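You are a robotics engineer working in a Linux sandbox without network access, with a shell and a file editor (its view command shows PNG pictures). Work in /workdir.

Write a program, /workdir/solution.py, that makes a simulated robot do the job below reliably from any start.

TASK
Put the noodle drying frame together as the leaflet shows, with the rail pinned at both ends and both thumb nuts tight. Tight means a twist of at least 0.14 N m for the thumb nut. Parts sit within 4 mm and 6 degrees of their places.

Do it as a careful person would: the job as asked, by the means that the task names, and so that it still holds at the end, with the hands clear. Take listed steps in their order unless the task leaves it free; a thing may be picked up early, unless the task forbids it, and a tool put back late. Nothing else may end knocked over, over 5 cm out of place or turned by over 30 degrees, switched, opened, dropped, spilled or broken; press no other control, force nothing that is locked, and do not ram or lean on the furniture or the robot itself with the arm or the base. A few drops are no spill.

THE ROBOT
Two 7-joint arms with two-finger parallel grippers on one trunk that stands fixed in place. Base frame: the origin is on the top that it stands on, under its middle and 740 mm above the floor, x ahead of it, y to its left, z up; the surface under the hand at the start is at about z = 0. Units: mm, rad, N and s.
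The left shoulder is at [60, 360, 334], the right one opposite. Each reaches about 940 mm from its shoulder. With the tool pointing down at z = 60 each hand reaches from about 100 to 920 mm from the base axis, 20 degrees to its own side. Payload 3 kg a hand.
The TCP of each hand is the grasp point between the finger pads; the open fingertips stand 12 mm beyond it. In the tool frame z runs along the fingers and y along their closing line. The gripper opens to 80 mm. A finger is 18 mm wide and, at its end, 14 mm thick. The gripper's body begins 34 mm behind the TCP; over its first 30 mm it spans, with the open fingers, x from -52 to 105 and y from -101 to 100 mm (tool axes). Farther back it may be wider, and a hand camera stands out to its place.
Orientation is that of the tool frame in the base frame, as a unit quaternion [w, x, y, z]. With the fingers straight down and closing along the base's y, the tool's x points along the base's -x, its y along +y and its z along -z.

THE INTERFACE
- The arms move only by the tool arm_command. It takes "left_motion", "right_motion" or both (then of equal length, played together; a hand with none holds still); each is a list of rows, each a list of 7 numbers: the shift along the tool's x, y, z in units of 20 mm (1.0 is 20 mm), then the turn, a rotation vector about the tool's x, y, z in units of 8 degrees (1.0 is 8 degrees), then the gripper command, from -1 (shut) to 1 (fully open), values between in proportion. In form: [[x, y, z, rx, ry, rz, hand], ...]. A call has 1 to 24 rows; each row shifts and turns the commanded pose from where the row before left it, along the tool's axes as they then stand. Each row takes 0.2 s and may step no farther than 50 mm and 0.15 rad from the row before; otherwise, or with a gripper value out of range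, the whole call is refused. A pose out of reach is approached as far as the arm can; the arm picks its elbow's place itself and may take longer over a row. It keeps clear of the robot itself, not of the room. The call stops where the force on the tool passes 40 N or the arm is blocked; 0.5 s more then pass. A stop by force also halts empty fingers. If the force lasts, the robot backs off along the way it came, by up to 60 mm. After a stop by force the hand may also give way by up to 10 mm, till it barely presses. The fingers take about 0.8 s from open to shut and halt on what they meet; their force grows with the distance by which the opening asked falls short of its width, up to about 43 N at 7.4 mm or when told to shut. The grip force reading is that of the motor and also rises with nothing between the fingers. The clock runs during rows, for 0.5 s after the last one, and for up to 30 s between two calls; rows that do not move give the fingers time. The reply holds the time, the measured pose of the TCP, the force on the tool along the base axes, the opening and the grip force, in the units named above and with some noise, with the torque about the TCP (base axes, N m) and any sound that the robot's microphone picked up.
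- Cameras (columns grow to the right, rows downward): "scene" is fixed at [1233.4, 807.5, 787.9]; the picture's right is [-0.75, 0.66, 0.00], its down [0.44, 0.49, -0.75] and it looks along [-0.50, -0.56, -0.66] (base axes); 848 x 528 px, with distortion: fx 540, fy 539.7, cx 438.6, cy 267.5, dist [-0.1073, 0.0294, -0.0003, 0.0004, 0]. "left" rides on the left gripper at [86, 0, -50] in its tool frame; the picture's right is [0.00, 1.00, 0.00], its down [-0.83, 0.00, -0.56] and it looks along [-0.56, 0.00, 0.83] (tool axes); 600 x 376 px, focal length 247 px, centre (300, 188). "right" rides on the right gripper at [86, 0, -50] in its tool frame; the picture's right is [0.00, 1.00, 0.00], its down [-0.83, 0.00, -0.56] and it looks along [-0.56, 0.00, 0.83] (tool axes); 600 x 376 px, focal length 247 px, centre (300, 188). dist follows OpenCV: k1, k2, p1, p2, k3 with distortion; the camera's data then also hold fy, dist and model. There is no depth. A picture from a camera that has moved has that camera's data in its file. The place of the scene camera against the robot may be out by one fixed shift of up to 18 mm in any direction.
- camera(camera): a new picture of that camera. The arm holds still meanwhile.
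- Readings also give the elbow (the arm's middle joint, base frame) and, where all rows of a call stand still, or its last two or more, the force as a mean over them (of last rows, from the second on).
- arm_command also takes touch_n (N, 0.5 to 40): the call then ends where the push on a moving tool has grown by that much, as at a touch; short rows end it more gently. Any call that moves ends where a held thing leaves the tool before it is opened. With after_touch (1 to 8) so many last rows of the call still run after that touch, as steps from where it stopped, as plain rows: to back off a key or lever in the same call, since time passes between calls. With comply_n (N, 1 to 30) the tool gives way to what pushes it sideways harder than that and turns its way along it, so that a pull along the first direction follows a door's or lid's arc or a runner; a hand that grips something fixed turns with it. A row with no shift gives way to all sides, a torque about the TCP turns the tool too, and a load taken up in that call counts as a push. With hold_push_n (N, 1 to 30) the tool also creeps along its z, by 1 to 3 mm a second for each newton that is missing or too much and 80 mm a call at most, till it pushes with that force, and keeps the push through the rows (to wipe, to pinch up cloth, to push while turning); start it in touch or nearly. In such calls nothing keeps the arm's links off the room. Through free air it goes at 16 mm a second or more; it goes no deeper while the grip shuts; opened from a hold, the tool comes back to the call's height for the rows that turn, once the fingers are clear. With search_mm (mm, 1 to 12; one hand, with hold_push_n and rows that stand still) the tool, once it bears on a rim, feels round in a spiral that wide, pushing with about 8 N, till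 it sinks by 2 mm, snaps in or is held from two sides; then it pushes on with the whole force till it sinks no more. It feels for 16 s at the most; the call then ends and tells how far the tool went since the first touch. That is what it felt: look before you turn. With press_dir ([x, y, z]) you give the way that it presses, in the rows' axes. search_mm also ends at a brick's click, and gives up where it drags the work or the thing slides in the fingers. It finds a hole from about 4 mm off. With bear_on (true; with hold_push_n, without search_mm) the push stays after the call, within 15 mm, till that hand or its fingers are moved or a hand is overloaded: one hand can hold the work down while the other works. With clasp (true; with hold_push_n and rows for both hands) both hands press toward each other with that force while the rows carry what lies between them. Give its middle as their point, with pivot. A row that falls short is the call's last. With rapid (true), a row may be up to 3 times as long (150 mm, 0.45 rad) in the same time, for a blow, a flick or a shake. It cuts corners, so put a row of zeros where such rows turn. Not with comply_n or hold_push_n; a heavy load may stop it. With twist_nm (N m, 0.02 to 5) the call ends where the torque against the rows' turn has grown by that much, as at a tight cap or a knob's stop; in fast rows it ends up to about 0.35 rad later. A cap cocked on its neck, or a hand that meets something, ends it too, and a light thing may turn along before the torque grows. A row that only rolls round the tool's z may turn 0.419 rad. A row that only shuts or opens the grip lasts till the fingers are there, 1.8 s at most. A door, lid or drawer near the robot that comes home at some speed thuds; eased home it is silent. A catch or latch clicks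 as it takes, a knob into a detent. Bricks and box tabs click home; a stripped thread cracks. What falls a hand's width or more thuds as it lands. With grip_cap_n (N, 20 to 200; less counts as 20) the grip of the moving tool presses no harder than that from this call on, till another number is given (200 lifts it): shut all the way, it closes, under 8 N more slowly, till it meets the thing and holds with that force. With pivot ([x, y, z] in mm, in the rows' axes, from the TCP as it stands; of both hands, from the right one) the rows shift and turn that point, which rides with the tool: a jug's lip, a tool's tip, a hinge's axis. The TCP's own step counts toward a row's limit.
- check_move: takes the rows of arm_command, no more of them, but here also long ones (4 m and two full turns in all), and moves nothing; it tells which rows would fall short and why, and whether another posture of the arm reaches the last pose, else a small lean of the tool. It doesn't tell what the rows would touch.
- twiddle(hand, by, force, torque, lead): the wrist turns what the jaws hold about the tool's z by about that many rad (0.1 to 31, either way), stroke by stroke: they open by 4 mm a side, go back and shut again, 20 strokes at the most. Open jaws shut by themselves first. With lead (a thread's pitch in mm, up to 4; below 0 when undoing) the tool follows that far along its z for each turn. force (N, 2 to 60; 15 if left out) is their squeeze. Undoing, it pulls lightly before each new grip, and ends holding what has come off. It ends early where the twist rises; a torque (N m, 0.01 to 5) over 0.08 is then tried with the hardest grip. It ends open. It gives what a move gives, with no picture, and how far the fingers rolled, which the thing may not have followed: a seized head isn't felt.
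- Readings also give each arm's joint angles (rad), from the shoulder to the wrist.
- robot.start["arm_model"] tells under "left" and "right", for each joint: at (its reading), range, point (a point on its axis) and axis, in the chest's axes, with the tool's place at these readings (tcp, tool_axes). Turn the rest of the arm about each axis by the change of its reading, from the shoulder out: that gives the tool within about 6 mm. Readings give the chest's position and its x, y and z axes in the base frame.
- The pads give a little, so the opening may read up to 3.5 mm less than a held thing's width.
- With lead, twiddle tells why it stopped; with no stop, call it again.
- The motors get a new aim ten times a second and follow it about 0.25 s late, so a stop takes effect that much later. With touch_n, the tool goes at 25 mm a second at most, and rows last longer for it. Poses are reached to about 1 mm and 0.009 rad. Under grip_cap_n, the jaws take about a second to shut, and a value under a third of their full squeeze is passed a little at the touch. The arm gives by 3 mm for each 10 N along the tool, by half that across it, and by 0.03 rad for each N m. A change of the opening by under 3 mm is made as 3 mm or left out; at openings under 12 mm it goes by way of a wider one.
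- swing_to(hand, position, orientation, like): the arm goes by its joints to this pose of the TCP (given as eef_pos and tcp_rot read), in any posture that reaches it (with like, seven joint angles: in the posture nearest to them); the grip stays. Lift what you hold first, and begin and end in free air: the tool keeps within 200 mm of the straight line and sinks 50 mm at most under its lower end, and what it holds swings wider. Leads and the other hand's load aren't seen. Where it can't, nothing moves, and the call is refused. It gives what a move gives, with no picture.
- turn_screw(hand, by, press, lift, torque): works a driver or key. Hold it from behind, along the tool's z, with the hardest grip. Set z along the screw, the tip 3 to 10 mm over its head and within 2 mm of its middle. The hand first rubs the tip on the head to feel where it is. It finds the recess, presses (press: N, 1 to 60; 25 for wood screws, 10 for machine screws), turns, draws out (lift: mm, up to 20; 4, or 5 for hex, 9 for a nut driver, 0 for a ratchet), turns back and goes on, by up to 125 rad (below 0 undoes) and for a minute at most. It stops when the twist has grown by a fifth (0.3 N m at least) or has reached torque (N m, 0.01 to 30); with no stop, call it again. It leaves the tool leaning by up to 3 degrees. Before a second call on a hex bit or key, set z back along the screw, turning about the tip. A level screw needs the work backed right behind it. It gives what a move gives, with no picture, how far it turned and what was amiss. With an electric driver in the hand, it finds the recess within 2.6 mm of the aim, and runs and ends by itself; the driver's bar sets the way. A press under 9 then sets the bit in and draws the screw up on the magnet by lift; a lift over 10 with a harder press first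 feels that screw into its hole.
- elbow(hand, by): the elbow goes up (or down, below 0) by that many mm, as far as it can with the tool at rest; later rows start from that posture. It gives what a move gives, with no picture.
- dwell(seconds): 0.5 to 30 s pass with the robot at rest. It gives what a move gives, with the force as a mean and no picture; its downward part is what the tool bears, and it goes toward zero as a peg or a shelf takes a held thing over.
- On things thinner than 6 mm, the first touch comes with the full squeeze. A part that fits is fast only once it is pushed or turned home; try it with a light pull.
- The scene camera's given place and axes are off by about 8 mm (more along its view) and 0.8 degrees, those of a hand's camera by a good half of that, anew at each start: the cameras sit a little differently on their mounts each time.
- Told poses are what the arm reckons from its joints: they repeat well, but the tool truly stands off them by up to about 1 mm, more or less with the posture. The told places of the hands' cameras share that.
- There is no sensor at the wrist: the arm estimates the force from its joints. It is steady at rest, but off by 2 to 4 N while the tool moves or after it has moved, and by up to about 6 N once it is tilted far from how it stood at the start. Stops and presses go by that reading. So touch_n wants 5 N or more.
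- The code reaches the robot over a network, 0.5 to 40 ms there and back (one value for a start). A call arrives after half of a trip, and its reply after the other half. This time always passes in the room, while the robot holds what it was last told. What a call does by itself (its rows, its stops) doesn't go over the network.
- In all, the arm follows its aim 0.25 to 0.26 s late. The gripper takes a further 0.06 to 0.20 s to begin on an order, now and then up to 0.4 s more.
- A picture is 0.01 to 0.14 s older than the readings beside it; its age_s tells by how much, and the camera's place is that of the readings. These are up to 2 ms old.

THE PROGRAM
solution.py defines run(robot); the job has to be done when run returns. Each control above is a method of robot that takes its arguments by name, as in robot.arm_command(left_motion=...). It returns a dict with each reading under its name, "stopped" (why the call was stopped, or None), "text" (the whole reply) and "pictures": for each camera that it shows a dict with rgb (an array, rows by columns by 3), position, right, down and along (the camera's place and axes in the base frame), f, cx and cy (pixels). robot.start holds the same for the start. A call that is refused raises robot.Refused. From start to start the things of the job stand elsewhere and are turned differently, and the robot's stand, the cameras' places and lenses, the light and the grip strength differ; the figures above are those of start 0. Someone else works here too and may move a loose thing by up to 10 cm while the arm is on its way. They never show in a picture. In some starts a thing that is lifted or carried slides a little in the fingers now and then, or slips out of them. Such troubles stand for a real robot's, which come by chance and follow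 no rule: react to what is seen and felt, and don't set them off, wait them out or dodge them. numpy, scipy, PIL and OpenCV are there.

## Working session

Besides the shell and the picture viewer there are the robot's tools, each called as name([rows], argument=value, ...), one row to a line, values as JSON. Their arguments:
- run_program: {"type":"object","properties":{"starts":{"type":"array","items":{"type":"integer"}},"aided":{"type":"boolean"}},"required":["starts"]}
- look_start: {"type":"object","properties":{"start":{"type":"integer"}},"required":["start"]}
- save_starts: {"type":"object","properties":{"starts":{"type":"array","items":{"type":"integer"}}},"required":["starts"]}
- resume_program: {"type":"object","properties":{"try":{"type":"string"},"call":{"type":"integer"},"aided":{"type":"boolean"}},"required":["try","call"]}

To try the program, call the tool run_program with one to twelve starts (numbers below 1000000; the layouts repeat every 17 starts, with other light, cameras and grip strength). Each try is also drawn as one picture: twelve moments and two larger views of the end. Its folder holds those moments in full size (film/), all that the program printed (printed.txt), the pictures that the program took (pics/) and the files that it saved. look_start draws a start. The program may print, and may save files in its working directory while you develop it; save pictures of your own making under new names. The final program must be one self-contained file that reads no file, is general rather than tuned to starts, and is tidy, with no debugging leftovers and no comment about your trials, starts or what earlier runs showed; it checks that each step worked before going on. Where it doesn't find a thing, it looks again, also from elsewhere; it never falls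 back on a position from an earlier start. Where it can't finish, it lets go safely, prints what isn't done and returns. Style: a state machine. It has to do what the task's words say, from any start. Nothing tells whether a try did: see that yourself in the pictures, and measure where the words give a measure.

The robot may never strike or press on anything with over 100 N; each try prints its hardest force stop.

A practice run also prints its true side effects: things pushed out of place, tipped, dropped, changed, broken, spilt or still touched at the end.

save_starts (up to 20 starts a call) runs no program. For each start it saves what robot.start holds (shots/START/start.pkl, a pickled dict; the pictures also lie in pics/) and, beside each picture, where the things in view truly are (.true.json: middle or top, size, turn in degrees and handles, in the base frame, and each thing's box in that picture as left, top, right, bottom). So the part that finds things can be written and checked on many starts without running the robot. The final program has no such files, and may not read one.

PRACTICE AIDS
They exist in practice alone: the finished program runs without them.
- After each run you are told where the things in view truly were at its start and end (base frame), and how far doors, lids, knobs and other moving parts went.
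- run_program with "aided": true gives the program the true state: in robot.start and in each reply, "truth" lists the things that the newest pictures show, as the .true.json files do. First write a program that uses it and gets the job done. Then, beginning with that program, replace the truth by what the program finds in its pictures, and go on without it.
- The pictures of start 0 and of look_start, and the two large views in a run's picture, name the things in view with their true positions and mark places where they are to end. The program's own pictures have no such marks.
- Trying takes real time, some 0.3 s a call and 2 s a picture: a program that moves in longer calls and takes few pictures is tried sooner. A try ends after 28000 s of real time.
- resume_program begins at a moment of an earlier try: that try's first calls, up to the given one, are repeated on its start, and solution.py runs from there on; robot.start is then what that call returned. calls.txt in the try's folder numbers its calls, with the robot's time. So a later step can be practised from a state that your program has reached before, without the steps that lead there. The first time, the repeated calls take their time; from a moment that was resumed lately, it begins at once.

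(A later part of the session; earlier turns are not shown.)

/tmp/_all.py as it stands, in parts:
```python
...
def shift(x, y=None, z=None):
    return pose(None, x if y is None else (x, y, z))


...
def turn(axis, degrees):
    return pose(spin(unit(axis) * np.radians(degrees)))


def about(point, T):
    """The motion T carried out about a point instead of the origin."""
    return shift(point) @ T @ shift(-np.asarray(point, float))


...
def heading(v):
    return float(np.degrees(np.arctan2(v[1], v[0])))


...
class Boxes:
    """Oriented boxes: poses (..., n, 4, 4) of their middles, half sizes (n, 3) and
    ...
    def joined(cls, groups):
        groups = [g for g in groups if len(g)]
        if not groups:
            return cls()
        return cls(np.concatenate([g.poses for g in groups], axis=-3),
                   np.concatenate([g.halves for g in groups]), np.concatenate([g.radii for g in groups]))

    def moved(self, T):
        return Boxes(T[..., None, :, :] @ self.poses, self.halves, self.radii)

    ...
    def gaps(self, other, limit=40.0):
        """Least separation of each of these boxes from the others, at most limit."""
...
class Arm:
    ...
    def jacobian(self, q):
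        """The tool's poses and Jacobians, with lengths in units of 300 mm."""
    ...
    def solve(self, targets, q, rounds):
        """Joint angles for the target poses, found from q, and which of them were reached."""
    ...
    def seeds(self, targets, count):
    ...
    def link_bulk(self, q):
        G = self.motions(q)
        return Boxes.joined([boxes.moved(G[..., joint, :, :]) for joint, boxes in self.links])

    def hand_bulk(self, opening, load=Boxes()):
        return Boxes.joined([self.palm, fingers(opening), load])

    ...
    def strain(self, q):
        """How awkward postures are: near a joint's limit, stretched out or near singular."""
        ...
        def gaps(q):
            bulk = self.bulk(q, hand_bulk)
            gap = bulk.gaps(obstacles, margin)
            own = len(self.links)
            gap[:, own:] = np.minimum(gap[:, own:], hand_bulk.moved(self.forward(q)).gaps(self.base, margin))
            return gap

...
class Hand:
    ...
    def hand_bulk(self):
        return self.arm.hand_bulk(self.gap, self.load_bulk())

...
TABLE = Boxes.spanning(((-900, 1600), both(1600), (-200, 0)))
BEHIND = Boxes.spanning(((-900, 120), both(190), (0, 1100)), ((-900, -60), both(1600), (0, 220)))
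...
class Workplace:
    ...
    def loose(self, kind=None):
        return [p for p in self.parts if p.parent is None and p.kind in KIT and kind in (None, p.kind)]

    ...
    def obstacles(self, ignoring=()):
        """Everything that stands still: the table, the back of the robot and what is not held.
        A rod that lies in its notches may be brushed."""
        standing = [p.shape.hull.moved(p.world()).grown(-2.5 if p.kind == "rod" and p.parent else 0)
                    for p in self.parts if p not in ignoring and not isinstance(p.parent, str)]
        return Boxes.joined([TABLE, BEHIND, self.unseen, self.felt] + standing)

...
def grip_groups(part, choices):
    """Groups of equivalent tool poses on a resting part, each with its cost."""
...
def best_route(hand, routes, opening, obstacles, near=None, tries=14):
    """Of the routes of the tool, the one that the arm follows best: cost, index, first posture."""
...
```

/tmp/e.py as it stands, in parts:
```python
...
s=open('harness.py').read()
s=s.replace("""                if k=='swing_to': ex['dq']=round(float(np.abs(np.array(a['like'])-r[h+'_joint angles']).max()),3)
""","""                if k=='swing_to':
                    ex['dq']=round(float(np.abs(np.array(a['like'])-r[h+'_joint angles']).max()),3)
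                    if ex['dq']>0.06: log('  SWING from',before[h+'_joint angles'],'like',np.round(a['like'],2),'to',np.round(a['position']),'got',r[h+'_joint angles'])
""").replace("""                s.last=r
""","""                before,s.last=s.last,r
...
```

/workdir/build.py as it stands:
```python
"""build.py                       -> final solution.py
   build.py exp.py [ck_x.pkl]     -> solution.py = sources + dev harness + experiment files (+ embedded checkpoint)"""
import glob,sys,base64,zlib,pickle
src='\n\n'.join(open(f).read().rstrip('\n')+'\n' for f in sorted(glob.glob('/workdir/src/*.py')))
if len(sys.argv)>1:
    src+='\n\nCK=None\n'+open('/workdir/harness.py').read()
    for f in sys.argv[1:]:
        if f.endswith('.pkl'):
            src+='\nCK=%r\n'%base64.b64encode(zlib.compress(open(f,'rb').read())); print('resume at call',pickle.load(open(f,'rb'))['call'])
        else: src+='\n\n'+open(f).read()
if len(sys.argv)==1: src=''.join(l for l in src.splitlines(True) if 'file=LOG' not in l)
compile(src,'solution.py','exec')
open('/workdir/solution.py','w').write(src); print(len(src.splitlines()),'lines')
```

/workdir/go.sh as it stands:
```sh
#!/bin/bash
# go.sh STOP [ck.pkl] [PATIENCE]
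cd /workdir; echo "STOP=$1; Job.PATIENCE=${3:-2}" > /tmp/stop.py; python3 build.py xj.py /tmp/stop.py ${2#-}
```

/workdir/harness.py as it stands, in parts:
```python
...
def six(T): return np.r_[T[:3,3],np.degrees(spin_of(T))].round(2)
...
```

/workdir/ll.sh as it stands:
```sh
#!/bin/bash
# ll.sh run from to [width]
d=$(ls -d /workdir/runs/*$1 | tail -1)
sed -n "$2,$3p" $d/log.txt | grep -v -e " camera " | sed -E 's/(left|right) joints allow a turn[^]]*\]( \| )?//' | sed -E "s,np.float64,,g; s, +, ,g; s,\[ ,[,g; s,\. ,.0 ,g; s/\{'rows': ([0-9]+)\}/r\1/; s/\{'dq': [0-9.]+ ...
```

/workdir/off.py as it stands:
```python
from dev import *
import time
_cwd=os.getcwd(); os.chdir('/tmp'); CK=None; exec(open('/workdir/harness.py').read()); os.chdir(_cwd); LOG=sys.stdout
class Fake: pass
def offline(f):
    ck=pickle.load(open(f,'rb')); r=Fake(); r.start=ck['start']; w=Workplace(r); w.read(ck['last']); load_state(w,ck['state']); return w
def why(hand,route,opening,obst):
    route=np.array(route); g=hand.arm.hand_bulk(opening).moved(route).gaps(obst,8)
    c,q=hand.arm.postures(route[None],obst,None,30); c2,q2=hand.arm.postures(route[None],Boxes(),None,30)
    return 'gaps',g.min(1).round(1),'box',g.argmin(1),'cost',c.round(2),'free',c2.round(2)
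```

```bash
cd /workdir && ./go.sh 15 - 6 && cat t_.py; ./ll.sh 032_start13 0 80 200 | head -100
```

```text
2716 lines
from off import *
for run in ('032_start13','027_start13'):
  w=offline(f'runs/{run}/ck_00.pkl')
  n=max(w.loose('nut'),key=lambda p:p.local[0,3]); h=w.hands['left']
  ob=w.obstacles([n]); print([six(p.local) for p in w.parts if p.kind=='leaflet'])
  for g in [(2,-30,0),(3,-35,0),(3,-38,0),(3,-41,0),(4,-45,0),(3,-35,2),(3,-40,2),(4,-45,2),(5,-50,2)]:
    for cost,tools in grip_groups(n,[g]):
        out=[]
        t0=min(tools,key=lambda t:abs(heading(t[:3,2])))
        for yaw in range(-48,10,4):
            t=about(n.local[:3,3],turn(Z,yaw-heading(t0[:3,2])))@t0
            c,b,q=best_route(h,[[shift(0,0,r)@t for r in (55,25,12,0)]],24.8+4,ob,None,80)
            if np.isfinite(c): out.append((yaw,round(float(c),1),q[[2,4,6]].round(1).tolist()))
        print(g,out)sed: -e expression #1, char 5: invalid usage of line address 0
```

```bash
cd /workdir && cat ll.sh; ./ll.sh 032_start13 1 60 200 | head -70; time python3 t_.py
```

```text
#!/bin/bash
# ll.sh run from to [width]
d=$(ls -d /workdir/runs/*$1 | tail -1)
sed -n "$2,$3p" $d/log.txt | grep -v -e " camera " | sed -E 's/(left|right) joints allow a turn[^]]*\]( \| )?//' | sed -E "s,np.float64,,g; s, +, ,g; s,\[ ,[,g; s,\. ,.0 ,g; s/\{'rows': ([0-9]+)\}/r\1/; s/\{'dq': [0-9.]+\}//; s/, / /g; s/'//g" | grep -v '^ *$' | cut -c1-${4:-200}
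STATE survey
#1 t=1.2 arm_c l [499.1 235.2 380.5] F[-1.6 -0.3 1.1] gap 79.9 r3 
#2 t=2.1 arm_c r [589.1 -197.0 380.0] F[-0.1 -0.8 0.5] gap 79.9 r2 
#3 t=4.1 swing l [511.1 416.0 380.3] F[-1.8 0.0 -0.8] gap 79.9  
#4 t=5.4 swing l [450.8 587.1 380.1] F[-1.8 1.8 0.6] gap 79.9  
#5 t=6.7 swing l [329.6 719.8 380.1] F[-1.8 1.1 1.2] gap 79.9  
#6 t=7.9 swing r [587.9 -364.1 383.5] F[1.1 -0.2 -0.7] gap 79.9  
#7 t=9.3 swing r [537.5 -515.2 384.0] F[-0.2 -1.0 -0.1] gap 79.9  
#8 t=10.5 swing r [446.9 -636.3 383.0] F[-0.4 0.1 1.4] gap 79.9  
#9 t=11.9 swing r [329.9 -720.2 380.0] F[0.2 -0.5 0.0] gap 79.9  
 = v001s
#11 t=14.2 swing l [499.6 615.6 375.2] F[-1.4 -0.2 0.8] gap 79.9  
#12 t=15.6 swing l [621.8 434.3 360.2] F[-2.1 0.7 -0.9] gap 79.9  
#13 t=17.0 swing l [662.3 207.0 339.5] F[-1.0 -0.1 -0.4] gap 79.9  
 = v002l
#15 t=18.4 swing l [639.5 544.9 340.1] F[-1.2 0.7 1.2] gap 79.9  
 = v003l
 SWING from [-0.438 0.339 -0.044 1.613 0.541 1.508 0.969] like [-0.61 0.0 -0.09 1.96 0.25 1.34 0.82] to [492.0 664.0 368.] got [-0.517 0.007 -0.185 1.95 0.25 1.349 0.82]
#17 t=19.7 swing l [490.9 665.9 368.0] F[-1.3 1.0 0.7] gap 79.9  
#18 t=21.0 swing l [328.9 721.2 380.6] F[-0.6 1.4 -0.3] gap 79.9  
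#19 t=22.5 swing r [500.8 -614.8 374.8] F[-0.2 -0.7 -0.2] gap 79.9  
#20 t=23.8 swing r [622.8 -434.0 360.8] F[0.3 -1.1 -0.5] gap 79.9  
#21 t=25.8 swing r [662.8 -208.8 341.1] F[-1.4 -0.9 -0.4] gap 79.9  
 = v004r
#23 t=27.3 swing r [640.0 -545.8 340.9] F[-0.8 -0.4 0.0] gap 79.9  
 = v005r
#25 t=31.6 swing r [700.4 -264.9 246.2] F[0.5 -0.5 0.5] gap 79.9  
#26 t=32.9 swing r [610.3 38.2 174.0] F[-0.5 -1.0 -0.3] gap 79.9  
 = v006r
#28 t=35.2 swing r [617.7 44.4 171.1] F[-1.5 -1.3 0.1] gap 79.9  
#29 t=36.7 swing r [629.5 54.8 179.4] F[0.6 -0.2 0.0] gap 79.9  
 = v007r
#31 t=38.6 swing r [653.6 79.5 179.4] F[0.1 -1.2 -0.1] gap 79.9  
#32 t=40.4 swing r [675.2 101.8 180.4] F[-0.6 -1.1 -1.0] gap 79.9  
 = v008r
#34 t=41.9 swing r [747.0 -176.6 260.1] F[0.6 -0.3 0.2] gap 79.9  
#35 t=43.1 swing r [689.4 -444.9 323.4] F[0.9 -2.1 0.2] gap 79.9  
 SWING from [-0.176 0.251 0.075 1.768 -0.138 1.093 -2.423] like [-0.54 -0.04 0.03 2.03 -0.08 1.13 -2.45] to [530.0 -637.0 365.] got [-0.391 -0.037 -0.117 2.032 -0.082 1.134 -2.45]
#36 t=44.5 swing r [530.5 -636.7 364.8] F[1.1 -0.6 0.2] gap 79.9  
#37 t=46.2 swing r [329.6 -720.4 380.1] F[-0.1 0.2 0.0] gap 79.9  
 SWING from [-0.771 -0.332 -0.143 2.297 -0.049 1.171 0.684] like [-0.45 -0.1 -0.0 2.2 -0.05 1.08 0.62] to [510.0 588.0 326.] got [-0.525 -0.101 0.07 2.197 -0.051 1.082 0.621]
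#38 t=47.5 swing l [509.8 588.3 325.2] F[-1.3 0.7 1.2] gap 79.9  
#39 t=48.7 swing l [608.6 364.9 254.5] F[-0.8 0.7 -0.3] gap 79.9  
#40 t=50.7 swing l [583.1 102.9 179.0] F[-0.2 -0.6 -0.3] gap 79.9  
 = v009l
#42 t=53.4 swing l [607.1 124.7 178.0] F[-0.5 -0.1 0.7] gap 79.9  
#43 t=55.1 swing l [629.1 147.5 178.7] F[-0.5 -0.1 0.7] gap 79.9  
 = v010l
#45 t=56.7 swing l [639.1 94.3 173.2] F[-1.5 -0.2 1.6] gap 79.9  
#46 t=58.2 swing l [648.1 39.3 173.1] F[-0.7 -0.9 -0.1] gap 79.9  
[array([463.95, 122.69,   0.03,   0.  ,  -0.  ,   5.63])]
(2, -30, 0) []
(3, -35, 0) []
(3, -38, 0) []
(3, -41, 0) []
(4, -45, 0) []
(3, -35, 2) []
(3, -40, 2) [(-32, 5.2, [0.5, -0.5, -3.3]), (-28, 4.1, [0.4, -0.4, -3.2]), (-24, 3.8, [0.3, -0.3, -3.1]), (-20, 4.1, [0.3, -0.6, -2.8])]
(4, -45, 2) []
(5, -50, 2) []
[array([461.53, 124.77,  -0.01,   0.  ,   0.  ,   4.62])]
(2, -30, 0) []
(3, -35, 0) []
(3, -38, 0) []
(3, -41, 0) []
(4, -45, 0) []
(3, -35, 2) []
(3, -40, 2) [(-28, 4.1, [0.3, -0.3, -3.2]), (-24, 3.8, [0.3, -0.3, -3.1]), (-20, 4.0, [0.3, -0.6, -2.9])]
(4, -45, 2) []
(5, -50, 2) []
real	0m3.572s
user	0m3.431s
sys	0m0.092s
```

```bash
cd /workdir && cat > t_.py <<'E'
from off import *
w=offline('runs/032_start13/ck_00.pkl')
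for p in w.parts: print(p.kind,six(p.local))
print(w.table_top)
n=max(w.loose('nut'),key=lambda p:p.local[0,3])
def table(ob,label):
  print(label)
  for hn in ('left','right'):
    h=w.hands[hn]
    for g in [(2,-25,0),(2,-30,0),(3,-35,0),(3,-40,0),(3,-40,2),(4,-45,0),(4,-45,2),(5,-50,2),(5,-55,3)]:
      for cost,tools in grip_groups(n,[g]):
        out=[]
        t0=min(tools,key=lambda t:abs(heading(t[:3,2])))
        for yaw in range(-60,61,6):
            t=about(n.local[:3,3],turn(Z,yaw-heading(t0[:3,2])))@t0
            c,b,q=best_route(h,[[shift(0,0,r)@t for r in (55,25,12,0)]],24.8+4,ob,None,60)
            if np.isfinite(c): out.append((yaw,round(float(c),1)))
        if out: print(hn,g,out)
table(Boxes.joined([TABLE,BEHIND]),'free')
table(w.obstacles([n]+[p for p in w.parts if p.kind=='leaflet']),'no leaflet')
table(w.obstacles([n]+[p for p in w.parts if p.kind in('rail',)]),'no rail')
table(w.obstacles([n]+[p for p in w.parts if p.kind in('rail','pin','nut','arm','upright')]),'no parts')
E
time python3 t_.py; grep -n "STATE\|TROUBLE\|PLAN\|FETCH" runs/032_start13/log.txt | head -40
```

```text
leaflet [463.95 122.69   0.03   0.    -0.     5.63]
plank [634.51 103.88  -0.05  -0.03   0.    80.94]
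block [875.39 171.17   0.08   0.     0.    90.32]
upright [ 860.58  334.71    8.03  123.16    8.57 -123.16]
upright [ 803.45  403.      8.   -122.79    9.24  122.8 ]
rail [799.41 100.9    9.96  -0.01  -0.01  90.12]
arm [610.68 533.06   0.03  -0.    -0.    88.27]
arm [733.29 644.07   0.01   0.     0.   116.02]
rod [ 680.19 -325.72   16.04   -0.      0.    171.84]
rod [ 685.78 -286.24   16.04    0.      0.    171.87]
rod [ 711.76 -117.69   16.05    0.01   -0.    171.91]
rod [ 705.24 -159.24   16.05    0.01   -0.    171.93]
rod [ 698.05 -200.85   16.05    0.01    0.    171.91]
rod [ 692.07 -242.38   16.05    0.     -0.    171.91]
pin [750.77 237.46  29.01   0.    -0.     3.52]
pin [756.11 119.31  29.     0.    -0.     6.44]
nut [854.1  -28.25   0.     0.    -0.    -0.  ]
nut [892.99  73.15   0.    -0.     0.     0.  ]
[[ 224.  944.]
 [-594.  798.]]
free
left (3, -35, 0) [(-24, 2.7), (-18, 2.4), (-12, 2.5)]
left (3, -40, 0) [(-36, 4.6), (-30, 2.8), (-24, 1.9), (-18, 1.6), (-12, 1.7), (-6, 1.9), (0, 2.2)]
left (3, -40, 2) [(-36, 4.4), (-30, 2.6), (-24, 1.8), (-18, 1.5), (-12, 1.6), (-6, 1.7), (0, 2.1), (6, 2.9)]
left (4, -45, 0) [(-30, 2.5), (-24, 1.6), (-18, 1.3), (-12, 1.5), (-6, 1.8), (0, 2.0), (6, 2.3), (12, 3.6)]
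left (4, -45, 2) [(-36, 4.2), (-30, 2.4), (-24, 1.5), (-18, 1.2), (-12, 1.4), (-6, 1.6), (0, 1.8), (6, 2.1), (12, 2.9)]
left (5, -50, 2) [(-48, 2.8), (-42, 2.8), (-36, 3.6), (-30, 2.9), (-24, 1.9), (-18, 1.8), (-12, 2.1), (-6, 3.0), (0, 2.7), (6, 2.5), (12, 2.7)]
left (5, -55, 3) [(-54, 3.6), (-48, 2.9), (-42, 2.9), (-36, 3.4), (-30, 4.8), (-24, 4.2), (-18, 3.9), (-12, 4.9), (-6, 4.9), (0, 3.8), (6, 3.3), (12, 3.4), (18, 4.9)]
no leaflet
left (3, -35, 0) [(-24, 3.1), (-18, 2.8), (-12, 2.9)]
left (3, -40, 0) [(-18, 2.7), (-12, 2.7), (-6, 3.2), (0, 3.7)]
left (3, -40, 2) [(-30, 3.4), (-24, 2.5), (-18, 2.3), (-12, 2.3), (-6, 2.7), (0, 3.2), (6, 3.7)]
left (4, -45, 2) [(6, 4.5)]
no rail
left (3, -40, 2) [(-30, 4.5), (-24, 3.8)]
no parts
left (3, -40, 2) [(-30, 4.5), (-24, 3.8)]
1:STATE survey
65:STATE choose
67:FETCH nut 4.7164935193298145 True
68:PLAN nut right 2.4 [854.1  -28.25   0.  ] [  -2.9    -0.78   18.99 -166.07  -21.86  -52.36] [ 624. -418.    0.] cpu 36.1
69:STATE pick
88:STATE relay
103:STATE choose
104:FETCH nut inf False
105:FETCH pin 4.347684197835682 False
106:PLAN pin right 0.69 [756.11 119.31  29.  ] [  -2.2    -8.21   17.79 -104.27  -80.01  -60.2 ] [ 516. -418.   29.] cpu 74.6
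107:STATE pick
122:STATE relay
137:STATE choose
138:FETCH nut inf False
139:PLAN upright left 0.37 [860.58 334.71   8.03] [  -8.83   -0.     55.   -147.44   -0.01 -103.24] False cpu 100.7
140:STATE pick
158:STATE join
186:STATE choose
188:PLAN upright left 0.2 [803.45 403.     8.  ] [  -8.85   -0.     55.   -147.45   -0.01 -103.24] False cpu 102.3
189:STATE pick
202:STATE join
229:STATE choose
231:PLAN rail right 3.18 [799.41 100.9    9.96] [-140.     -0.      6.9     0.    160.      0.01] False cpu 103.8
232:STATE pick
250:STATE join
385:STATE choose
387:STATE settle
413:STATE choose
414:PLAN pin left 0.55 [750.77 237.46  29.01] [  2.2    8.21  17.79  76.53 -99.74  44.19] False cpu 119.0
415:STATE pick
434:STATE join
471:STATE choose
473:PLAN pin right 0.44 [ 516. -418.   29.] [  0.     8.5   17.79  90.73 -90.73  52.38] False cpu 122.3
474:STATE pick
491:STATE join
532:STATE choose
534:PLAN arm left 0.28 [733.29 644.07   0.01] [ -0.     0.    15.   127.28 127.28  -0.  ] False cpu 126.2
535:STATE pick
553:STATE join
580:STATE choose
real	0m19.442s
user	0m19.093s
sys	0m0.065s
```

```bash
cd /workdir && cat src/b_shapes.py
```

```text
# ----------------------------------------------------------------------------
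# Models of the parts, each in the axes that it has in the finished frame:
# x along the plank, y across it, z up
# ----------------------------------------------------------------------------

PLANK_TOP = 28.0
POST_X = 116.0           # middle of each upright from the middle of the plank
TENON = 25.0             # length of an upright's lower tenon
WINDOW = 70.0            # height of the rail's window over the lower shoulder
SHOULDER = 170.0         # height of the upper shoulder over the lower one
NECK_TOP = 190.0         # end of the upper tenon
STUD_TOP = 207.0
RAIL_END = 152.0
PIN_X = 134.0
SHANK = 28.0
ARM_TOP = 22.0
NOTCHES = (-92.0, -62.0, -32.0, 32.0, 62.0, 92.0)
NOTCH_FLOOR = 12.7
ROD_RADIUS = 6.0
NUT_TOP = 16.0


class Shape:
    """Edges to be matched with pictures, and boxes that stand for the solid."""

    STEP = 2.5

    def __init__(self, kind, colour):
        self.kind, self.colour = kind, colour
        self.edges = np.zeros((0, 14))   # point, tangent, both face normals, convex, smooth
        self.lathes = []
        self.solid = Boxes()             # lies within the part: what hides things
        self.hull = Boxes()              # encloses the part: what the robot avoids

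    def edge(self, a, b, n1, n2, convex=True):
        a, b = np.asarray(a, float), np.asarray(b, float)
        count = max(1, int(length(b - a) / self.STEP) - 1)
        s = np.linspace(0, 1, count + 2)[1:-1, None]
        rest = np.tile(np.r_[unit(b - a), unit(n1), unit(n2), convex, False], (count, 1))
        self.edges = np.vstack([self.edges, np.hstack([a + s * (b - a), rest])])

    def prism(self, outline, axes, low, high, hole=False):
        """An anticlockwise outline in the first two axes, drawn out along the third."""
        u, v, w = np.array(axes, float)
        outline = np.array(outline[::-1] if hole else outline, float)
        sides = np.roll(outline, -1, 0) - outline
        points = outline[:, :1] * u + outline[:, 1:] * v
        normals = unit(sides[:, 1:] * u - sides[:, :1] * v)
        for k, a in enumerate(points):
            b = points[(k + 1) % len(points)]
            self.edge(a + low * w, b + low * w, normals[k], -w)
            self.edge(a + high * w, b + high * w, normals[k], w)
            convex = sides[k - 1, 0] * sides[k, 1] > sides[k - 1, 1] * sides[k, 0]
            self.edge(a + low * w, a + high * w, normals[k - 1], normals[k], convex)

    def ring(self, T, radius, before, after, convex=True, smooth=False):
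        """A circle about T's z between two faces with (radial, axial) normals."""
        a = np.linspace(0, 2 * np.pi, max(16, int(radius * 3.5)), endpoint=False)
        out = np.c_[np.cos(a), np.sin(a), 0 * a] @ T[:3, :3].T
        axis = T[:3, 2]
        rows = np.hstack([T[:3, 3] + radius * out, np.cross(axis, out),
                          before[0] * out + before[1] * axis, after[0] * out + after[1] * axis,
                          np.tile([convex, smooth], (len(a), 1))])
        self.edges = np.vstack([self.edges, rows])

    def lathe(self, profile, T=pose()):
        """A (radius, height) profile, from the bottom up, turned about T's z."""
        profile = np.array(profile, float)
        sides = unit(np.diff(profile, axis=0))
        normals = np.c_[sides[:, 1], -sides[:, 0]]
        for k in range(1, len(sides)):
            convex = sides[k - 1, 0] * sides[k, 1] > sides[k - 1, 1] * sides[k, 0]
            self.ring(T @ shift(0, 0, profile[k, 1]), profile[k, 0], normals[k - 1], normals[k], convex,
                      smooth=sides[k - 1] @ sides[k] > 0.8)
        for (r0, h0), (r1, h1), normal in zip(profile, profile[1:], normals):
            if h1 - h0 > 1.5:
                self.lathes.append((T, r0, h0, r1, h1, normal))
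                r = min(r0, r1)
                core = Boxes.spanning(*[((-a * r, a * r), (-b * r, b * r), (h0, h1))
                                        for a, b in ((.92, .38), (.7, .7), (.38, .92))])
                self.solid = Boxes.joined([self.solid, core.moved(T)])

    def fill(self, *spans):
        self.solid = Boxes.joined([self.solid, Boxes.spanning(*spans)])

    @functools.cache
    def inner_points(self):
        """Points spread evenly through the solid."""
        random, volumes = np.random.default_rng(0), self.solid.halves.prod(1)
        boxes = random.choice(len(volumes), 160, p=volumes / volumes.sum())
        return np.array([carry(self.solid.poses[k], random.uniform(-0.95, 0.95, 3) * self.solid.halves[k])
                         for k in boxes])

    def middle(self):
        return (self.edges[:, :3].min(0) + self.edges[:, :3].max(0)) / 2

    def outline(self, eye):
        """Points, tangents, outward directions, convexity and whether they are on
        the silhouette, of the edges that face an eye (given in the part's axes)."""
        e = self.edges
        sight = eye - e[:, :3]
        front1, front2 = (sight * e[:, 6:9]).sum(1) > 0, (sight * e[:, 9:12]).sum(1) > 0
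        keep = np.select([e[:, 13] > 0, e[:, 12] > 0], [front1 ^ front2, front1 | front2], front1 & front2)
        rows = [np.c_[e[:, :6], unit(e[:, 6:9] + e[:, 9:12]), e[:, 12], front1 ^ front2][keep]]
        for T, r0, h0, r1, h1, (radial, axial) in self.lathes:
            local = carry(inverse(T), eye)
            cosine = (r0 * radial - axial * (local[2] - h0)) / (radial * np.hypot(*local[:2]) + 1e-9)
            if abs(cosine) >= 1:
                continue
            for a in np.arctan2(local[1], local[0]) + np.array([-1, 1]) * np.arccos(cosine):
                out, axis = T[:3, :3] @ (np.cos(a), np.sin(a), 0), T[:3, 2]
                start, end = (T[:3, 3] + r * out + h * axis for r, h in ((r0, h0), (r1, h1)))
                count = max(1, int((h1 - h0) / 2) - 1)
                s = np.linspace(0, 1, count + 2)[1:-1, None]
                rest = np.r_[unit(end - start), radial * out + axial * axis, 1, 1]
                rows.append(np.hstack([start + s * (end - start), np.tile(rest, (count, 1))]))
        rows = np.vstack(rows)
        return rows[:, :3], rows[:, 3:6], rows[:, 6:9], rows[:, 9] > 0, rows[:, 10] > 0


def rectangle(half_u, half_v, u=0.0, v=0.0):
    return [(u - half_u, v - half_v), (u + half_u, v - half_v),
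            (u + half_u, v + half_v), (u - half_u, v + half_v)]


def mirrored(half_outline):
    return list(half_outline) + [(-u, v) for u, v in half_outline[::-1]]


def both(half):
    return -half, half


def plank_shape():
    s = Shape("plank", "brown")
    s.prism(rectangle(150, 60), (X, Y, Z), 0, PLANK_TOP)
    for side in both(1):
        s.prism(rectangle(8.5, 15.5, side * POST_X), (X, Y, Z), 0, PLANK_TOP, hole=True)
        s.fill((both(150), (side * 15.5, side * 60), (0, PLANK_TOP)),
               ((side * (POST_X + 8.5), side * 150), both(60), (0, PLANK_TOP)))
    s.fill((both(POST_X - 8.5), both(60), (0, PLANK_TOP)))
    s.hull = Boxes.spanning((both(150), both(60), (0, PLANK_TOP)))
    return s


def upright_shape():
    s, half = Shape("upright", "pale"), 10.6
    s.prism(mirrored([(15, -TENON), (15, 0), (23, 0), (23, SHOULDER), (10, SHOULDER), (10, NECK_TOP)]),
            (Y, Z, X), -8, 8)
    s.prism(rectangle(half, half, 0, WINDOW), (Y, Z, X), -8, 8, hole=True)
    s.lathe([(3, NECK_TOP), (3, STUD_TOP), (0, STUD_TOP)])
    tenons = (both(8), both(15), (-TENON, 0)), (both(8), both(10), (SHOULDER, NECK_TOP))
    s.fill((both(8), both(23), (0, WINDOW - half)), (both(8), both(23), (WINDOW + half, SHOULDER)),
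           (both(8), (half, 23), (0, SHOULDER)), (both(8), (-23, -half), (0, SHOULDER)), *tenons)
    s.hull = Boxes.spanning((both(8), both(23), (0, SHOULDER)), *tenons,
                            (both(3), both(3), (NECK_TOP, STUD_TOP)))
    return s


def rail_shape():
    s, body, tip = Shape("rail", "brown"), RAIL_END - 4, 8.4
    for a, b in itertools.product(both(1), both(1)):
        s.edge((-body, 10 * a, 10 * b), (body, 10 * a, 10 * b), a * Y, b * Z)
        for u, v in ((Y, Z), (Z, Y)):
            taper = b * u + 0.4 * a * X
            for x, half, neighbour in ((RAIL_END, tip, a * X), (body, 10, b * u)):
                middle = a * x * X + half * b * u
                s.edge(middle - half * v, middle + half * v, neighbour, taper)
        s.ring(shift(a * PIN_X, 0, 10 * b), 4.6, (0, b), (0, b))
    s.fill((both(body), both(10), both(10)), (both(RAIL_END), both(tip), both(tip)))
    s.hull = Boxes.spanning((both(RAIL_END), both(10), both(10)))
    return s


def arm_shape():
    s, half, bevel = Shape("arm", "brown"), 6.6, 2.0
    side, lands = [(108, 0), (108, ARM_TOP - bevel), (108 - bevel, ARM_TOP)], [108 - bevel]
    for y in NOTCHES[:2:-1]:
        side += [(y + half + bevel, ARM_TOP), (y + half, ARM_TOP - bevel), (y + half, NOTCH_FLOOR),
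                 (y - half, NOTCH_FLOOR), (y - half, ARM_TOP - bevel), (y - half - bevel, ARM_TOP)]
        lands += [y + half + bevel, y - half - bevel]
    side[-2:] = [(NOTCHES[3] - half, ARM_TOP)]
    s.prism(mirrored(side), (Y, Z, X), -14, 14)
    s.prism(rectangle(8.5, 10.5), (X, Y, Z), 0, ARM_TOP, hole=True)
    for sign in both(1):
        s.fill((both(14), (sign * 10.5, sign * 108), (0, NOTCH_FLOOR)),
               (both(14), (sign * 10.5, sign * (NOTCHES[3] - half)), (0, ARM_TOP)),
               ((sign * 8.5, sign * 14), both(10.5), (0, ARM_TOP)),
               *[(both(14), (sign * a, sign * b), (0, ARM_TOP)) for a, b in zip(lands[:-1:2], lands[1::2])])
    s.hull = Boxes.spanning((both(14), both(108), (0, ARM_TOP)))
    return s


def pin_shape():
    s = Shape("pin", "red")
    s.lathe([(0, -SHANK), (3.2, -SHANK), (4, 0.9 - SHANK), (4, 0), (8, 0), (9, 1), (9, 15), (6, 20), (0, 20)])
    s.hull = Boxes.spanning((both(4), both(4), (-SHANK, 0)), (both(8.5), both(8.5), (0, 20)))
    return s


def nut_shape():
    s = Shape("nut", "brass")
    s.lathe([(0, 0), (7, 0), (7, 5.5), (12.5, 5.5), (12.5, NUT_TOP - 1), (11.5, NUT_TOP), (0, NUT_TOP)])
    s.ring(shift(0, 0, NUT_TOP - 0.8), 3.1, (0, 1), (0, 1))
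    s.hull = Boxes.spanning((both(12), both(12), (0, NUT_TOP)))
    return s


def rod_shape():
    s = Shape("rod", "pale")
    s.lathe([(0, -150), (ROD_RADIUS, -150), (ROD_RADIUS, 150), (0, 150)], turn(Y, 90))
    s.hull = Boxes.spanning((both(150), both(ROD_RADIUS), both(ROD_RADIUS)))
    return s


def block_shape():
    s = Shape("block", "blue")
    s.prism(rectangle(50, 20), (X, Y, Z), 0, 30)
    for side in both(1):
        s.ring(shift(side * 25, 0, 30), 5, (0, 1), (0, 1))
    s.fill((both(50), both(20), (0, 30)))
    s.hull = s.solid
    return s


def leaflet_shape():
    """The origin is the middle of the sheet's lower edge; the print faces along x."""
    s, lean = Shape("leaflet", "paper"), turn(Y, -30)
    sheet = carry(lean, [(0, y, z) for y, z in rectangle(210, 150, 0, 150)])
    for a, b in zip(sheet, np.roll(sheet, -1, 0)):
        out = np.cross(b - a, lean[:3, 0])
        s.edge(a, b, lean[:3, 0] + 1e-5 * out, -lean[:3, 0] + 1e-5 * out)
    s.solid = Boxes.spanning(((-2, -0.5), both(209), (1, 299))).moved(lean)
    s.hull = Boxes.joined([Boxes.spanning(((-12, 0), both(210), (0, 300))).moved(lean),
                           Boxes.spanning(((-185, 0), both(210), (0, 6)),
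                                          ((-185, -110), both(210), (0, 190)))])
    return s


SHAPES = {s.kind: s for s in (plank_shape(), upright_shape(), rail_shape(), arm_shape(), pin_shape(),
                              nut_shape(), rod_shape(), block_shape(), leaflet_shape())}


class Node:
    """A pose relative to a parent: the room (None), another node or a hand's name."""

    def __init__(self, local, parent=None):
        self.local, self.parent = local, parent
        self.anchor = None      # the middle of its leeway, if that is not where it was last seen

    def attach(self, parent, local):
        self.parent, self.local, self.anchor = parent, local, local if parent else None

    def chain(self, tools):
        parent = tools[self.parent] if isinstance(self.parent, str) else self.parent
        return [self] + (parent.chain(tools) if parent else [])

    def rides_on(self, other):
        return isinstance(self.parent, Node) and (self.parent is other or self.parent.rides_on(other))

    def world(self, tools=None):
        T = np.eye(4)
        for node in self.chain(tools):
            T = node.local @ T
        return T


class Part(Node):
    def __init__(self, kind, local, parent=None):
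        super().__init__(local, parent)
        self.kind, self.shape = kind, SHAPES[kind]
```

```bash
cd /workdir && cat src/f_hands.py src/a_geometry.py
```

```text
# ----------------------------------------------------------------------------
# The hands: readings and moves
# ----------------------------------------------------------------------------

LEG = np.array([0.4, 0.4, 0.5, 0.5, 0.55, 0.55, 0.85])     # rad: longer swings stray from their planned way


class Trouble(Exception):
    """A step did not work out."""


class NoRoom(Trouble):
    """An arm has no way to where it is wanted."""


def tool_turn(yaw, tilt):
    """The tool pointing down, tilted about its closing line and turned about the
    vertical. With a tilt above 0 the camera swings down and looks flatter."""
    return turn(Z, yaw) @ turn(Y, -tilt) @ DOWN


def between(waypoints, step, degrees):
    """Poses that lead through the waypoints by steps no larger than these."""
    poses = [waypoints[0]]
    for a, b in zip(waypoints, waypoints[1:]):
        distance, angle = apart(a, b)
        count = max(1, int(np.ceil(max(distance / step, angle / degrees))))
        poses += [blend(a, b, (k + 1) / count) for k in range(count)]
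    return poses


class Hand:
    def __init__(self, robot, name, report):
        self.robot, self.name, self.report = robot, name, report
        self.arm = Arm(robot.start, name)
        self.read(robot.start)
        self.aim = self.pose                # the commanded pose
        self.opening = self.gap             # the commanded opening
        self.told_mount = inverse(self.pose) @ camera_pose(robot.start["pictures"][name])
        self.mount = Node(self.told_mount, name)
        self.side = 1 if name == "left" else -1
        self.load, self.held_width, self.parked = None, 0.0, False

    def read(self, reply):
        def reading(key):
            return np.array(reply[f"{self.name}_{key}"], float)

        self.pose = pose(Rotation.from_quat(np.roll(reading("tcp_rot"), -1)).as_matrix(), reading("eef_pos"))
        self.joints, self.force, self.moment = reading("joint angles"), reading("ft_force"), reading("moment")
        self.gap = float(np.clip(reading("finger_gap"), 0, OPEN))

    def call(self, control, **arguments):
        reply = getattr(self.robot, control)(**arguments)
        self.report(reply)
        distance, angle = apart(self.aim, self.pose)
        if reply["stopped"] or distance > 6 or angle > 3:
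            self.aim = self.pose
        if self.load and self.gap < self.held_width - 6.5:
            raise Trouble(f"the {self.load.kind} has slipped out of the fingers")
        return reply

    def load_bulk(self):
        return self.load.shape.hull.moved(self.load.local) if self.load else Boxes()

    def hand_bulk(self):
        return self.arm.hand_bulk(self.gap, self.load_bulk())

    def bulk(self):
        return self.arm.bulk(self.joints, self.hand_bulk())

    def glide(self, *targets, step=30.0, rest=0, **options):
        """Straight moves of the tool through the targets; tells why they stopped, if they did."""
        poses = between([self.aim, *targets], step, min(step / 5 + 1, 7.5))
        poses += poses[-1:] * rest
        for first in range(0, len(poses) - 1, 24):
            chunk = poses[first:first + 25]
            moves = [inverse(a) @ b for a, b in zip(chunk, chunk[1:])]
            rows = [np.r_[m[:3, 3] / 20, np.degrees(spin_of(m)) / 8, self.opening / 40 - 1].tolist() for m in moves]
            self.aim = chunk[-1]
            stopped = self.call("arm_command", **{f"{self.name}_motion": rows}, **options)["stopped"]
            if stopped or self.aim is not chunk[-1]:
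                return stopped or "the arm fell short"
        return None

    def set_fingers(self, opening):
        self.opening = float(np.clip(opening, 0, OPEN))
        self.glide(self.aim, rest=1)

    def open(self):
        if self.opening < OPEN - 1:
            self.set_fingers(OPEN)

    def swing(self, joints, target=None):
        """One short move by the joints, made in halves where it is refused."""
        before, self.aim = self.aim, self.arm.forward(joints) if target is None else target
        orientation = np.roll(Rotation.from_matrix(self.aim[:3, :3]).as_quat(), 1)
        try:
            stopped = self.call("swing_to", hand=self.name, position=self.aim[:3, 3].tolist(),
                                orientation=orientation.tolist(), like=np.asarray(joints).tolist())["stopped"]
        except self.robot.Refused as refusal:
            self.aim = before
            if np.abs(joints - self.joints).max() < 0.15:
                raise Trouble(f"the {self.name} arm would not swing: {refusal}") from None
            self.swing((self.joints + joints) / 2)
            return self.swing(joints, target)
        if stopped:
            raise Trouble(f"the {self.name} arm did not get there: {stopped}")

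    def follow(self, path, target):
        """Swings through joint waypoints to a pose; gives up where the arm takes another posture."""
        legs = [q for a, b in zip(path, path[1:]) for q in np.linspace(a, b, int(max(abs(b - a) / LEG)) + 2)[1:]]
        for joints in legs[:-1]:
            self.swing(joints)
            if np.abs(self.joints - joints).max() > 0.15:
                return False
        self.swing(legs[-1], target)
        return np.abs(self.joints - legs[-1]).max() < 0.4
import contextlib
import copy
import functools
import itertools
from types import SimpleNamespace

import cv2
import numpy as np
from scipy.optimize import linear_sum_assignment
from scipy.spatial import cKDTree
from scipy.spatial.transform import Rotation

# ----------------------------------------------------------------------------
# Geometry: poses are 4 x 4 matrices, lengths are mm, angles are degrees
# ----------------------------------------------------------------------------

X, Y, Z = np.eye(3)
HANDS = ("left", "right")


def unit(v):
    v = np.asarray(v, float)
    return v / np.maximum(np.linalg.norm(v, axis=-1, keepdims=True), 1e-12)


def length(v):
    return float(np.linalg.norm(v))


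def pose(rotation=None, position=(0, 0, 0)):
    T = np.eye(4)
    if rotation is not None:
        T[:3, :3] = rotation
    T[:3, 3] = position
    return T


def shift(x, y=None, z=None):
    return pose(None, x if y is None else (x, y, z))


def spin(vector):
    """Rotation matrix of a rotation vector in radians."""
    return cv2.Rodrigues(np.asarray(vector, float))[0]


def spin_of(R):
    """Rotation vector in radians of a rotation matrix or pose."""
    return Rotation.from_matrix(R[:3, :3]).as_rotvec()


def turn(axis, degrees):
    return pose(spin(unit(axis) * np.radians(degrees)))


def about(point, T):
    """The motion T carried out about a point instead of the origin."""
    return shift(point) @ T @ shift(-np.asarray(point, float))


def inverse(T):
    return pose(T[:3, :3].T, -T[:3, :3].T @ T[:3, 3])


def carry(T, points):
    return np.asarray(points, float) @ T[:3, :3].T + T[:3, 3]


def angle_between(a, b):
    return float(np.degrees(np.arccos(np.clip(unit(a) @ unit(b), -1, 1))))


def apart(A, B):
    """Distance and angle between two poses."""
    return length(A[:3, 3] - B[:3, 3]), np.degrees(length(spin_of(inverse(A) @ B)))


def blend(A, B, s):
    R = A[:3, :3] @ spin(s * spin_of(inverse(A) @ B))
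    return pose(R, (1 - s) * A[:3, 3] + s * B[:3, 3])


def heading(v):
    return float(np.degrees(np.arctan2(v[1], v[0])))


def levelled(T):
    """The pose set flat on the table."""
    return shift(*T[:2, 3], 0) @ turn(Z, heading(T[:3, 0]))


def aligned(a, b):
    """The smallest turn that takes the direction a into b."""
    axis = np.cross(unit(a), unit(b))
    return turn(axis, angle_between(a, b)) if length(axis) > 1e-9 else pose()


class Boxes:
    """Oriented boxes: poses (..., n, 4, 4) of their middles, half sizes (n, 3) and
    the radii (n) by which they are padded all round."""

    def __init__(self, poses=(), halves=(), radii=0.0):
        self.poses = np.asarray(poses, float) if len(poses) else np.zeros((0, 4, 4))
        self.halves = np.asarray(halves, float).reshape(-1, 3)
        self.radii = np.zeros(len(self.halves)) + radii

    def __len__(self):
        return len(self.halves)

    @classmethod
    def spanning(cls, *spans, rounded=0.0):
        """From ((x0, x1), (y0, y1), (z0, z1)) ranges."""
        spans = np.array(spans, float)
        halves = np.abs(np.diff(spans, axis=2)[..., 0]) / 2
        return cls([shift(s.mean(1)) for s in spans], halves - rounded, rounded)

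    @classmethod
    def capsule(cls, a, b, radius):
        a, b = np.asarray(a, float), np.asarray(b, float)
        way = (b - a) * (1 if b[2] >= a[2] else -1)
        return cls([shift((a + b) / 2) @ aligned(Z, way)], [(0, 0, length(way) / 2)], radius)

    @classmethod
    def joined(cls, groups):
        groups = [g for g in groups if len(g)]
        if not groups:
            return cls()
        return cls(np.concatenate([g.poses for g in groups], axis=-3),
                   np.concatenate([g.halves for g in groups]), np.concatenate([g.radii for g in groups]))

    def moved(self, T):
        return Boxes(T[..., None, :, :] @ self.poses, self.halves, self.radii)

    def grown(self, by):
        return Boxes(self.poses, self.halves, self.radii + by)

    def hide(self, points, eye):
        """Which of the points are hidden from the eye by these boxes."""
        if not len(self) or not len(points):
            return np.zeros(len(points), bool)
        R, c, half = self.poses[:, :3, :3], self.poses[:, :3, 3], self.halves + self.radii[:, None]
        middle = points.mean(0)
        way = middle - eye
        s = np.clip((c - eye) @ way / (way @ way), 0, 1)
        reach = np.linalg.norm(points - middle, axis=1).max() + np.linalg.norm(half, axis=1)
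        near = np.linalg.norm(eye + s[:, None] * way - c, axis=1) < reach
        R, c, half = R[near], c[near], half[near, None]
        start = (eye - c)[:, None] @ R
        step = (points - eye) @ R
        step = np.where(np.abs(step) < 1e-9, 1e-9, step)
        a, b = (-half - start) / step, (half - start) / step
        enter, leave = np.minimum(a, b).max(2), np.maximum(a, b).min(2)
        return ((enter < leave) & (enter > 0) & (enter < 1)).any(0)

    def gaps(self, other, limit=40.0):
        """Least separation of each of these boxes from the others, at most limit."""
        poses = self.poses.reshape(-1, 4, 4)
        result = np.full(len(poses), float(limit))
        if not len(self) or not len(other):
            return result.reshape(self.poses.shape[:-2])
        index = np.arange(len(poses)) % len(self)
        halves, radii = self.halves[index], self.radii[index]
        reach = np.linalg.norm(halves, axis=1) + radii + limit
        for T, half, radius in zip(other.poses, other.halves, other.radii):
            offset = (poses[:, :3, 3] - T[:3, 3]) @ T[:3, :3]
            outside = np.sign(offset) * np.maximum(np.abs(offset) - half, 0)
            i = np.flatnonzero(np.einsum("nk,nk->n", outside, outside) < (reach + radius) ** 2)
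            if not len(i):
                continue
            A = poses[i, :3, :3].transpose(0, 2, 1) @ T[:3, :3]
            B = np.broadcast_to(np.eye(3), A.shape)
            crossed = np.cross(A[:, :, None], B[:, None]).reshape(-1, 9, 3)
            axes = np.concatenate([A, B, crossed, outside[i, None]], axis=1)
            norms = np.linalg.norm(axes, axis=2)
            gap = (np.abs(axes @ offset[i, :, None])[..., 0] - np.abs(axes) @ half
                   - (np.abs(axes @ A.transpose(0, 2, 1)) @ halves[i, :, None])[..., 0])
            gap = np.where(norms > 1e-3, gap / np.maximum(norms, 1e-3), -np.inf).max(1)
            result[i] = np.minimum(result[i], gap - radii[i] - radius)
        return result.reshape(self.poses.shape[:-2])
```

```bash
cd /workdir && cat > t_.py <<'E'
from off import *
w=offline('runs/032_start13/ck_00.pkl')
n=max(w.loose('nut'),key=lambda p:p.local[0,3]); h=w.hands['left']; a=h.arm
print(a.low,a.high)
ob=w.obstacles([n]); lf=[p for p in w.parts if p.kind=='leaflet'][0]; L=lf.shape.hull.moved(lf.local)
for g in [(2,-30,0),(3,-35,0),(3,-40,0),(4,-45,0)]:
  for cost,tools in grip_groups(n,[g]):
    t0=min(tools,key=lambda t:abs(heading(t[:3,2])))
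    for yaw in (-30,-15,0):
        t=about(n.local[:3,3],turn(Z,yaw-heading(t0[:3,2])))@t0
        T=np.tile(t,(200,1,1)); q,ok=a.solve(T,a.seeds(t[None],200)[0],50); q=q[ok]
        if not len(q): print(g,yaw,'none'); continue
        gp=a.link_bulk(q).gaps(ob,35); s=a.strain(q); J=a.jacobian(q)[1]; ag=np.sqrt(np.linalg.eigvalsh(J@J.transpose(0,2,1))[:,0])
        print(g,yaw,len(q),'hand gap',a.hand_bulk(29).moved(t).gaps(ob).min().round(1))
        o=np.argsort(-gp.min(1))
        fin=[k for k in o if np.isfinite(s[k])][:2]
        for k in list(o[:2])+fin: print('   ',q[k].round(2),'gap',gp[k].min().round(1),'link',gp[k].argmin(),'strain',s[k].round(1),'ag',ag[k].round(3))
E
time python3 t_.py
```

```text
[-2.86 -1.73 -2.86  0.1  -2.86 -0.58 -3.65] [2.86 1.73 2.86 3.04 2.86 3.12 2.08]
(2, -30, 0) -30 none
(2, -30, 0) -15 none
(2, -30, 0) 0 none
(3, -35, 0) -30 85 hand gap 1.2
    [ 0.12  1.54  0.5   0.65 -0.5   0.43 -3.27] gap -6.1 link 1 strain inf ag 0.091
    [ 0.13  1.53  0.46  0.65 -0.44  0.43 -3.29] gap -6.3 link 1 strain inf ag 0.092
(3, -35, 0) -15 118 hand gap 2.8
    [ 0.13  1.55  0.52  0.63 -0.87  0.47 -2.74] gap -7.7 link 1 strain inf ag 0.091
    [ 0.12  1.55  0.53  0.63 -0.87  0.48 -2.74] gap -7.8 link 1 strain inf ag 0.091
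    [ 0.25  1.48  0.18  0.69 -0.4   0.39 -2.87] gap -10.7 link 1 strain 2.6 ag 0.106
    [ 0.25  1.48  0.18  0.69 -0.39  0.39 -2.87] gap -11.0 link 1 strain 2.6 ag 0.106
(3, -35, 0) 0 131 hand gap 4.0
    [ 0.26  1.55  0.25  0.53 -0.73  0.55 -2.42] gap -28.3 link 1 strain inf ag 0.041
    [ 0.24  1.56  0.32  0.51 -0.8   0.57 -2.41] gap -28.4 link 1 strain inf ag 0.035
(3, -40, 0) -30 92 hand gap 0.0
    [ 0.13  1.5   0.41  0.76 -0.38  0.27 -3.31] gap 0.9 link 1 strain 2.8 ag 0.139
    [ 0.16  1.48  0.35  0.77 -0.25  0.25 -3.37] gap 0.8 link 1 strain 2.9 ag 0.143
    [ 0.13  1.5   0.41  0.76 -0.38  0.27 -3.31] gap 0.9 link 1 strain 2.8 ag 0.139
    [ 0.16  1.48  0.35  0.77 -0.25  0.25 -3.37] gap 0.8 link 1 strain 2.9 ag 0.143
(3, -40, 0) -15 115 hand gap 1.5
    [ 0.13  1.51  0.41  0.71 -0.88  0.32 -2.63] gap -2.6 link 1 strain 2.6 ag 0.126
    [ 0.14  1.5   0.38  0.71 -0.84  0.31 -2.64] gap -2.7 link 1 strain 2.5 ag 0.127
    [ 0.13  1.51  0.41  0.71 -0.88  0.32 -2.63] gap -2.6 link 1 strain 2.6 ag 0.126
    [ 0.14  1.5   0.38  0.71 -0.84  0.31 -2.64] gap -2.7 link 1 strain 2.5 ag 0.127
(3, -40, 0) 0 136 hand gap 1.5
    [ 0.13  1.55  0.55  0.62 -1.28  0.53 -2.18] gap -8.5 link 1 strain inf ag 0.096
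    [ 0.14  1.55  0.53  0.62 -1.26  0.52 -2.18] gap -8.7 link 1 strain inf ag 0.096
    [ 0.31  1.47  0.05  0.68 -0.68  0.39 -2.29] gap -17.6 link 1 strain 2.6 ag 0.11
    [ 0.31  1.47  0.05  0.68 -0.68  0.38 -2.29] gap -17.7 link 1 strain 2.5 ag 0.111
(4, -45, 0) -30 122 hand gap -1.8
    [ 0.13  1.48  0.37  0.82 -0.25  0.12 -3.4 ] gap 2.6 link 1 strain 2.8 ag 0.169
    [ 0.13  1.48  0.38  0.82 -0.26  0.12 -3.4 ] gap 2.6 link 1 strain 2.8 ag 0.169
    [ 0.13  1.48  0.37  0.82 -0.25  0.12 -3.4 ] gap 2.6 link 1 strain 2.8 ag 0.169
    [ 0.13  1.48  0.38  0.82 -0.26  0.12 -3.4 ] gap 2.6 link 1 strain 2.8 ag 0.169
(4, -45, 0) -15 133 hand gap -1.8
    [ 0.23  1.47  0.13  0.78 -0.64  0.13 -2.61] gap -7.1 link 1 strain 1.9 ag 0.144
    [ 0.23  1.47  0.14  0.78 -0.65  0.13 -2.61] gap -7.1 link 7 strain 1.9 ag 0.144
    [ 0.23  1.47  0.13  0.78 -0.64  0.13 -2.61] gap -7.1 link 1 strain 1.9 ag 0.144
    [ 0.23  1.47  0.14  0.78 -0.65  0.13 -2.61] gap -7.1 link 7 strain 1.9 ag 0.144
(4, -45, 0) 0 131 hand gap -0.7
    [ 0.1   1.54  0.59  0.68 -1.53  0.48 -1.99] gap -2.2 link 1 strain inf ag 0.124
    [ 0.11  1.53  0.55  0.68 -1.5   0.47 -1.99] gap -2.3 link 1 strain inf ag 0.123
    [ 0.15  1.51  0.41  0.68 -1.35  0.42 -2.  ] gap -3.6 link 1 strain 2.8 ag 0.123
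    [ 0.16  1.5   0.4   0.68 -1.34  0.42 -2.  ] gap -3.6 link 1 strain 2.7 ag 0.123
real	0m2.222s
user	0m1.516s
sys	0m0.184s
```

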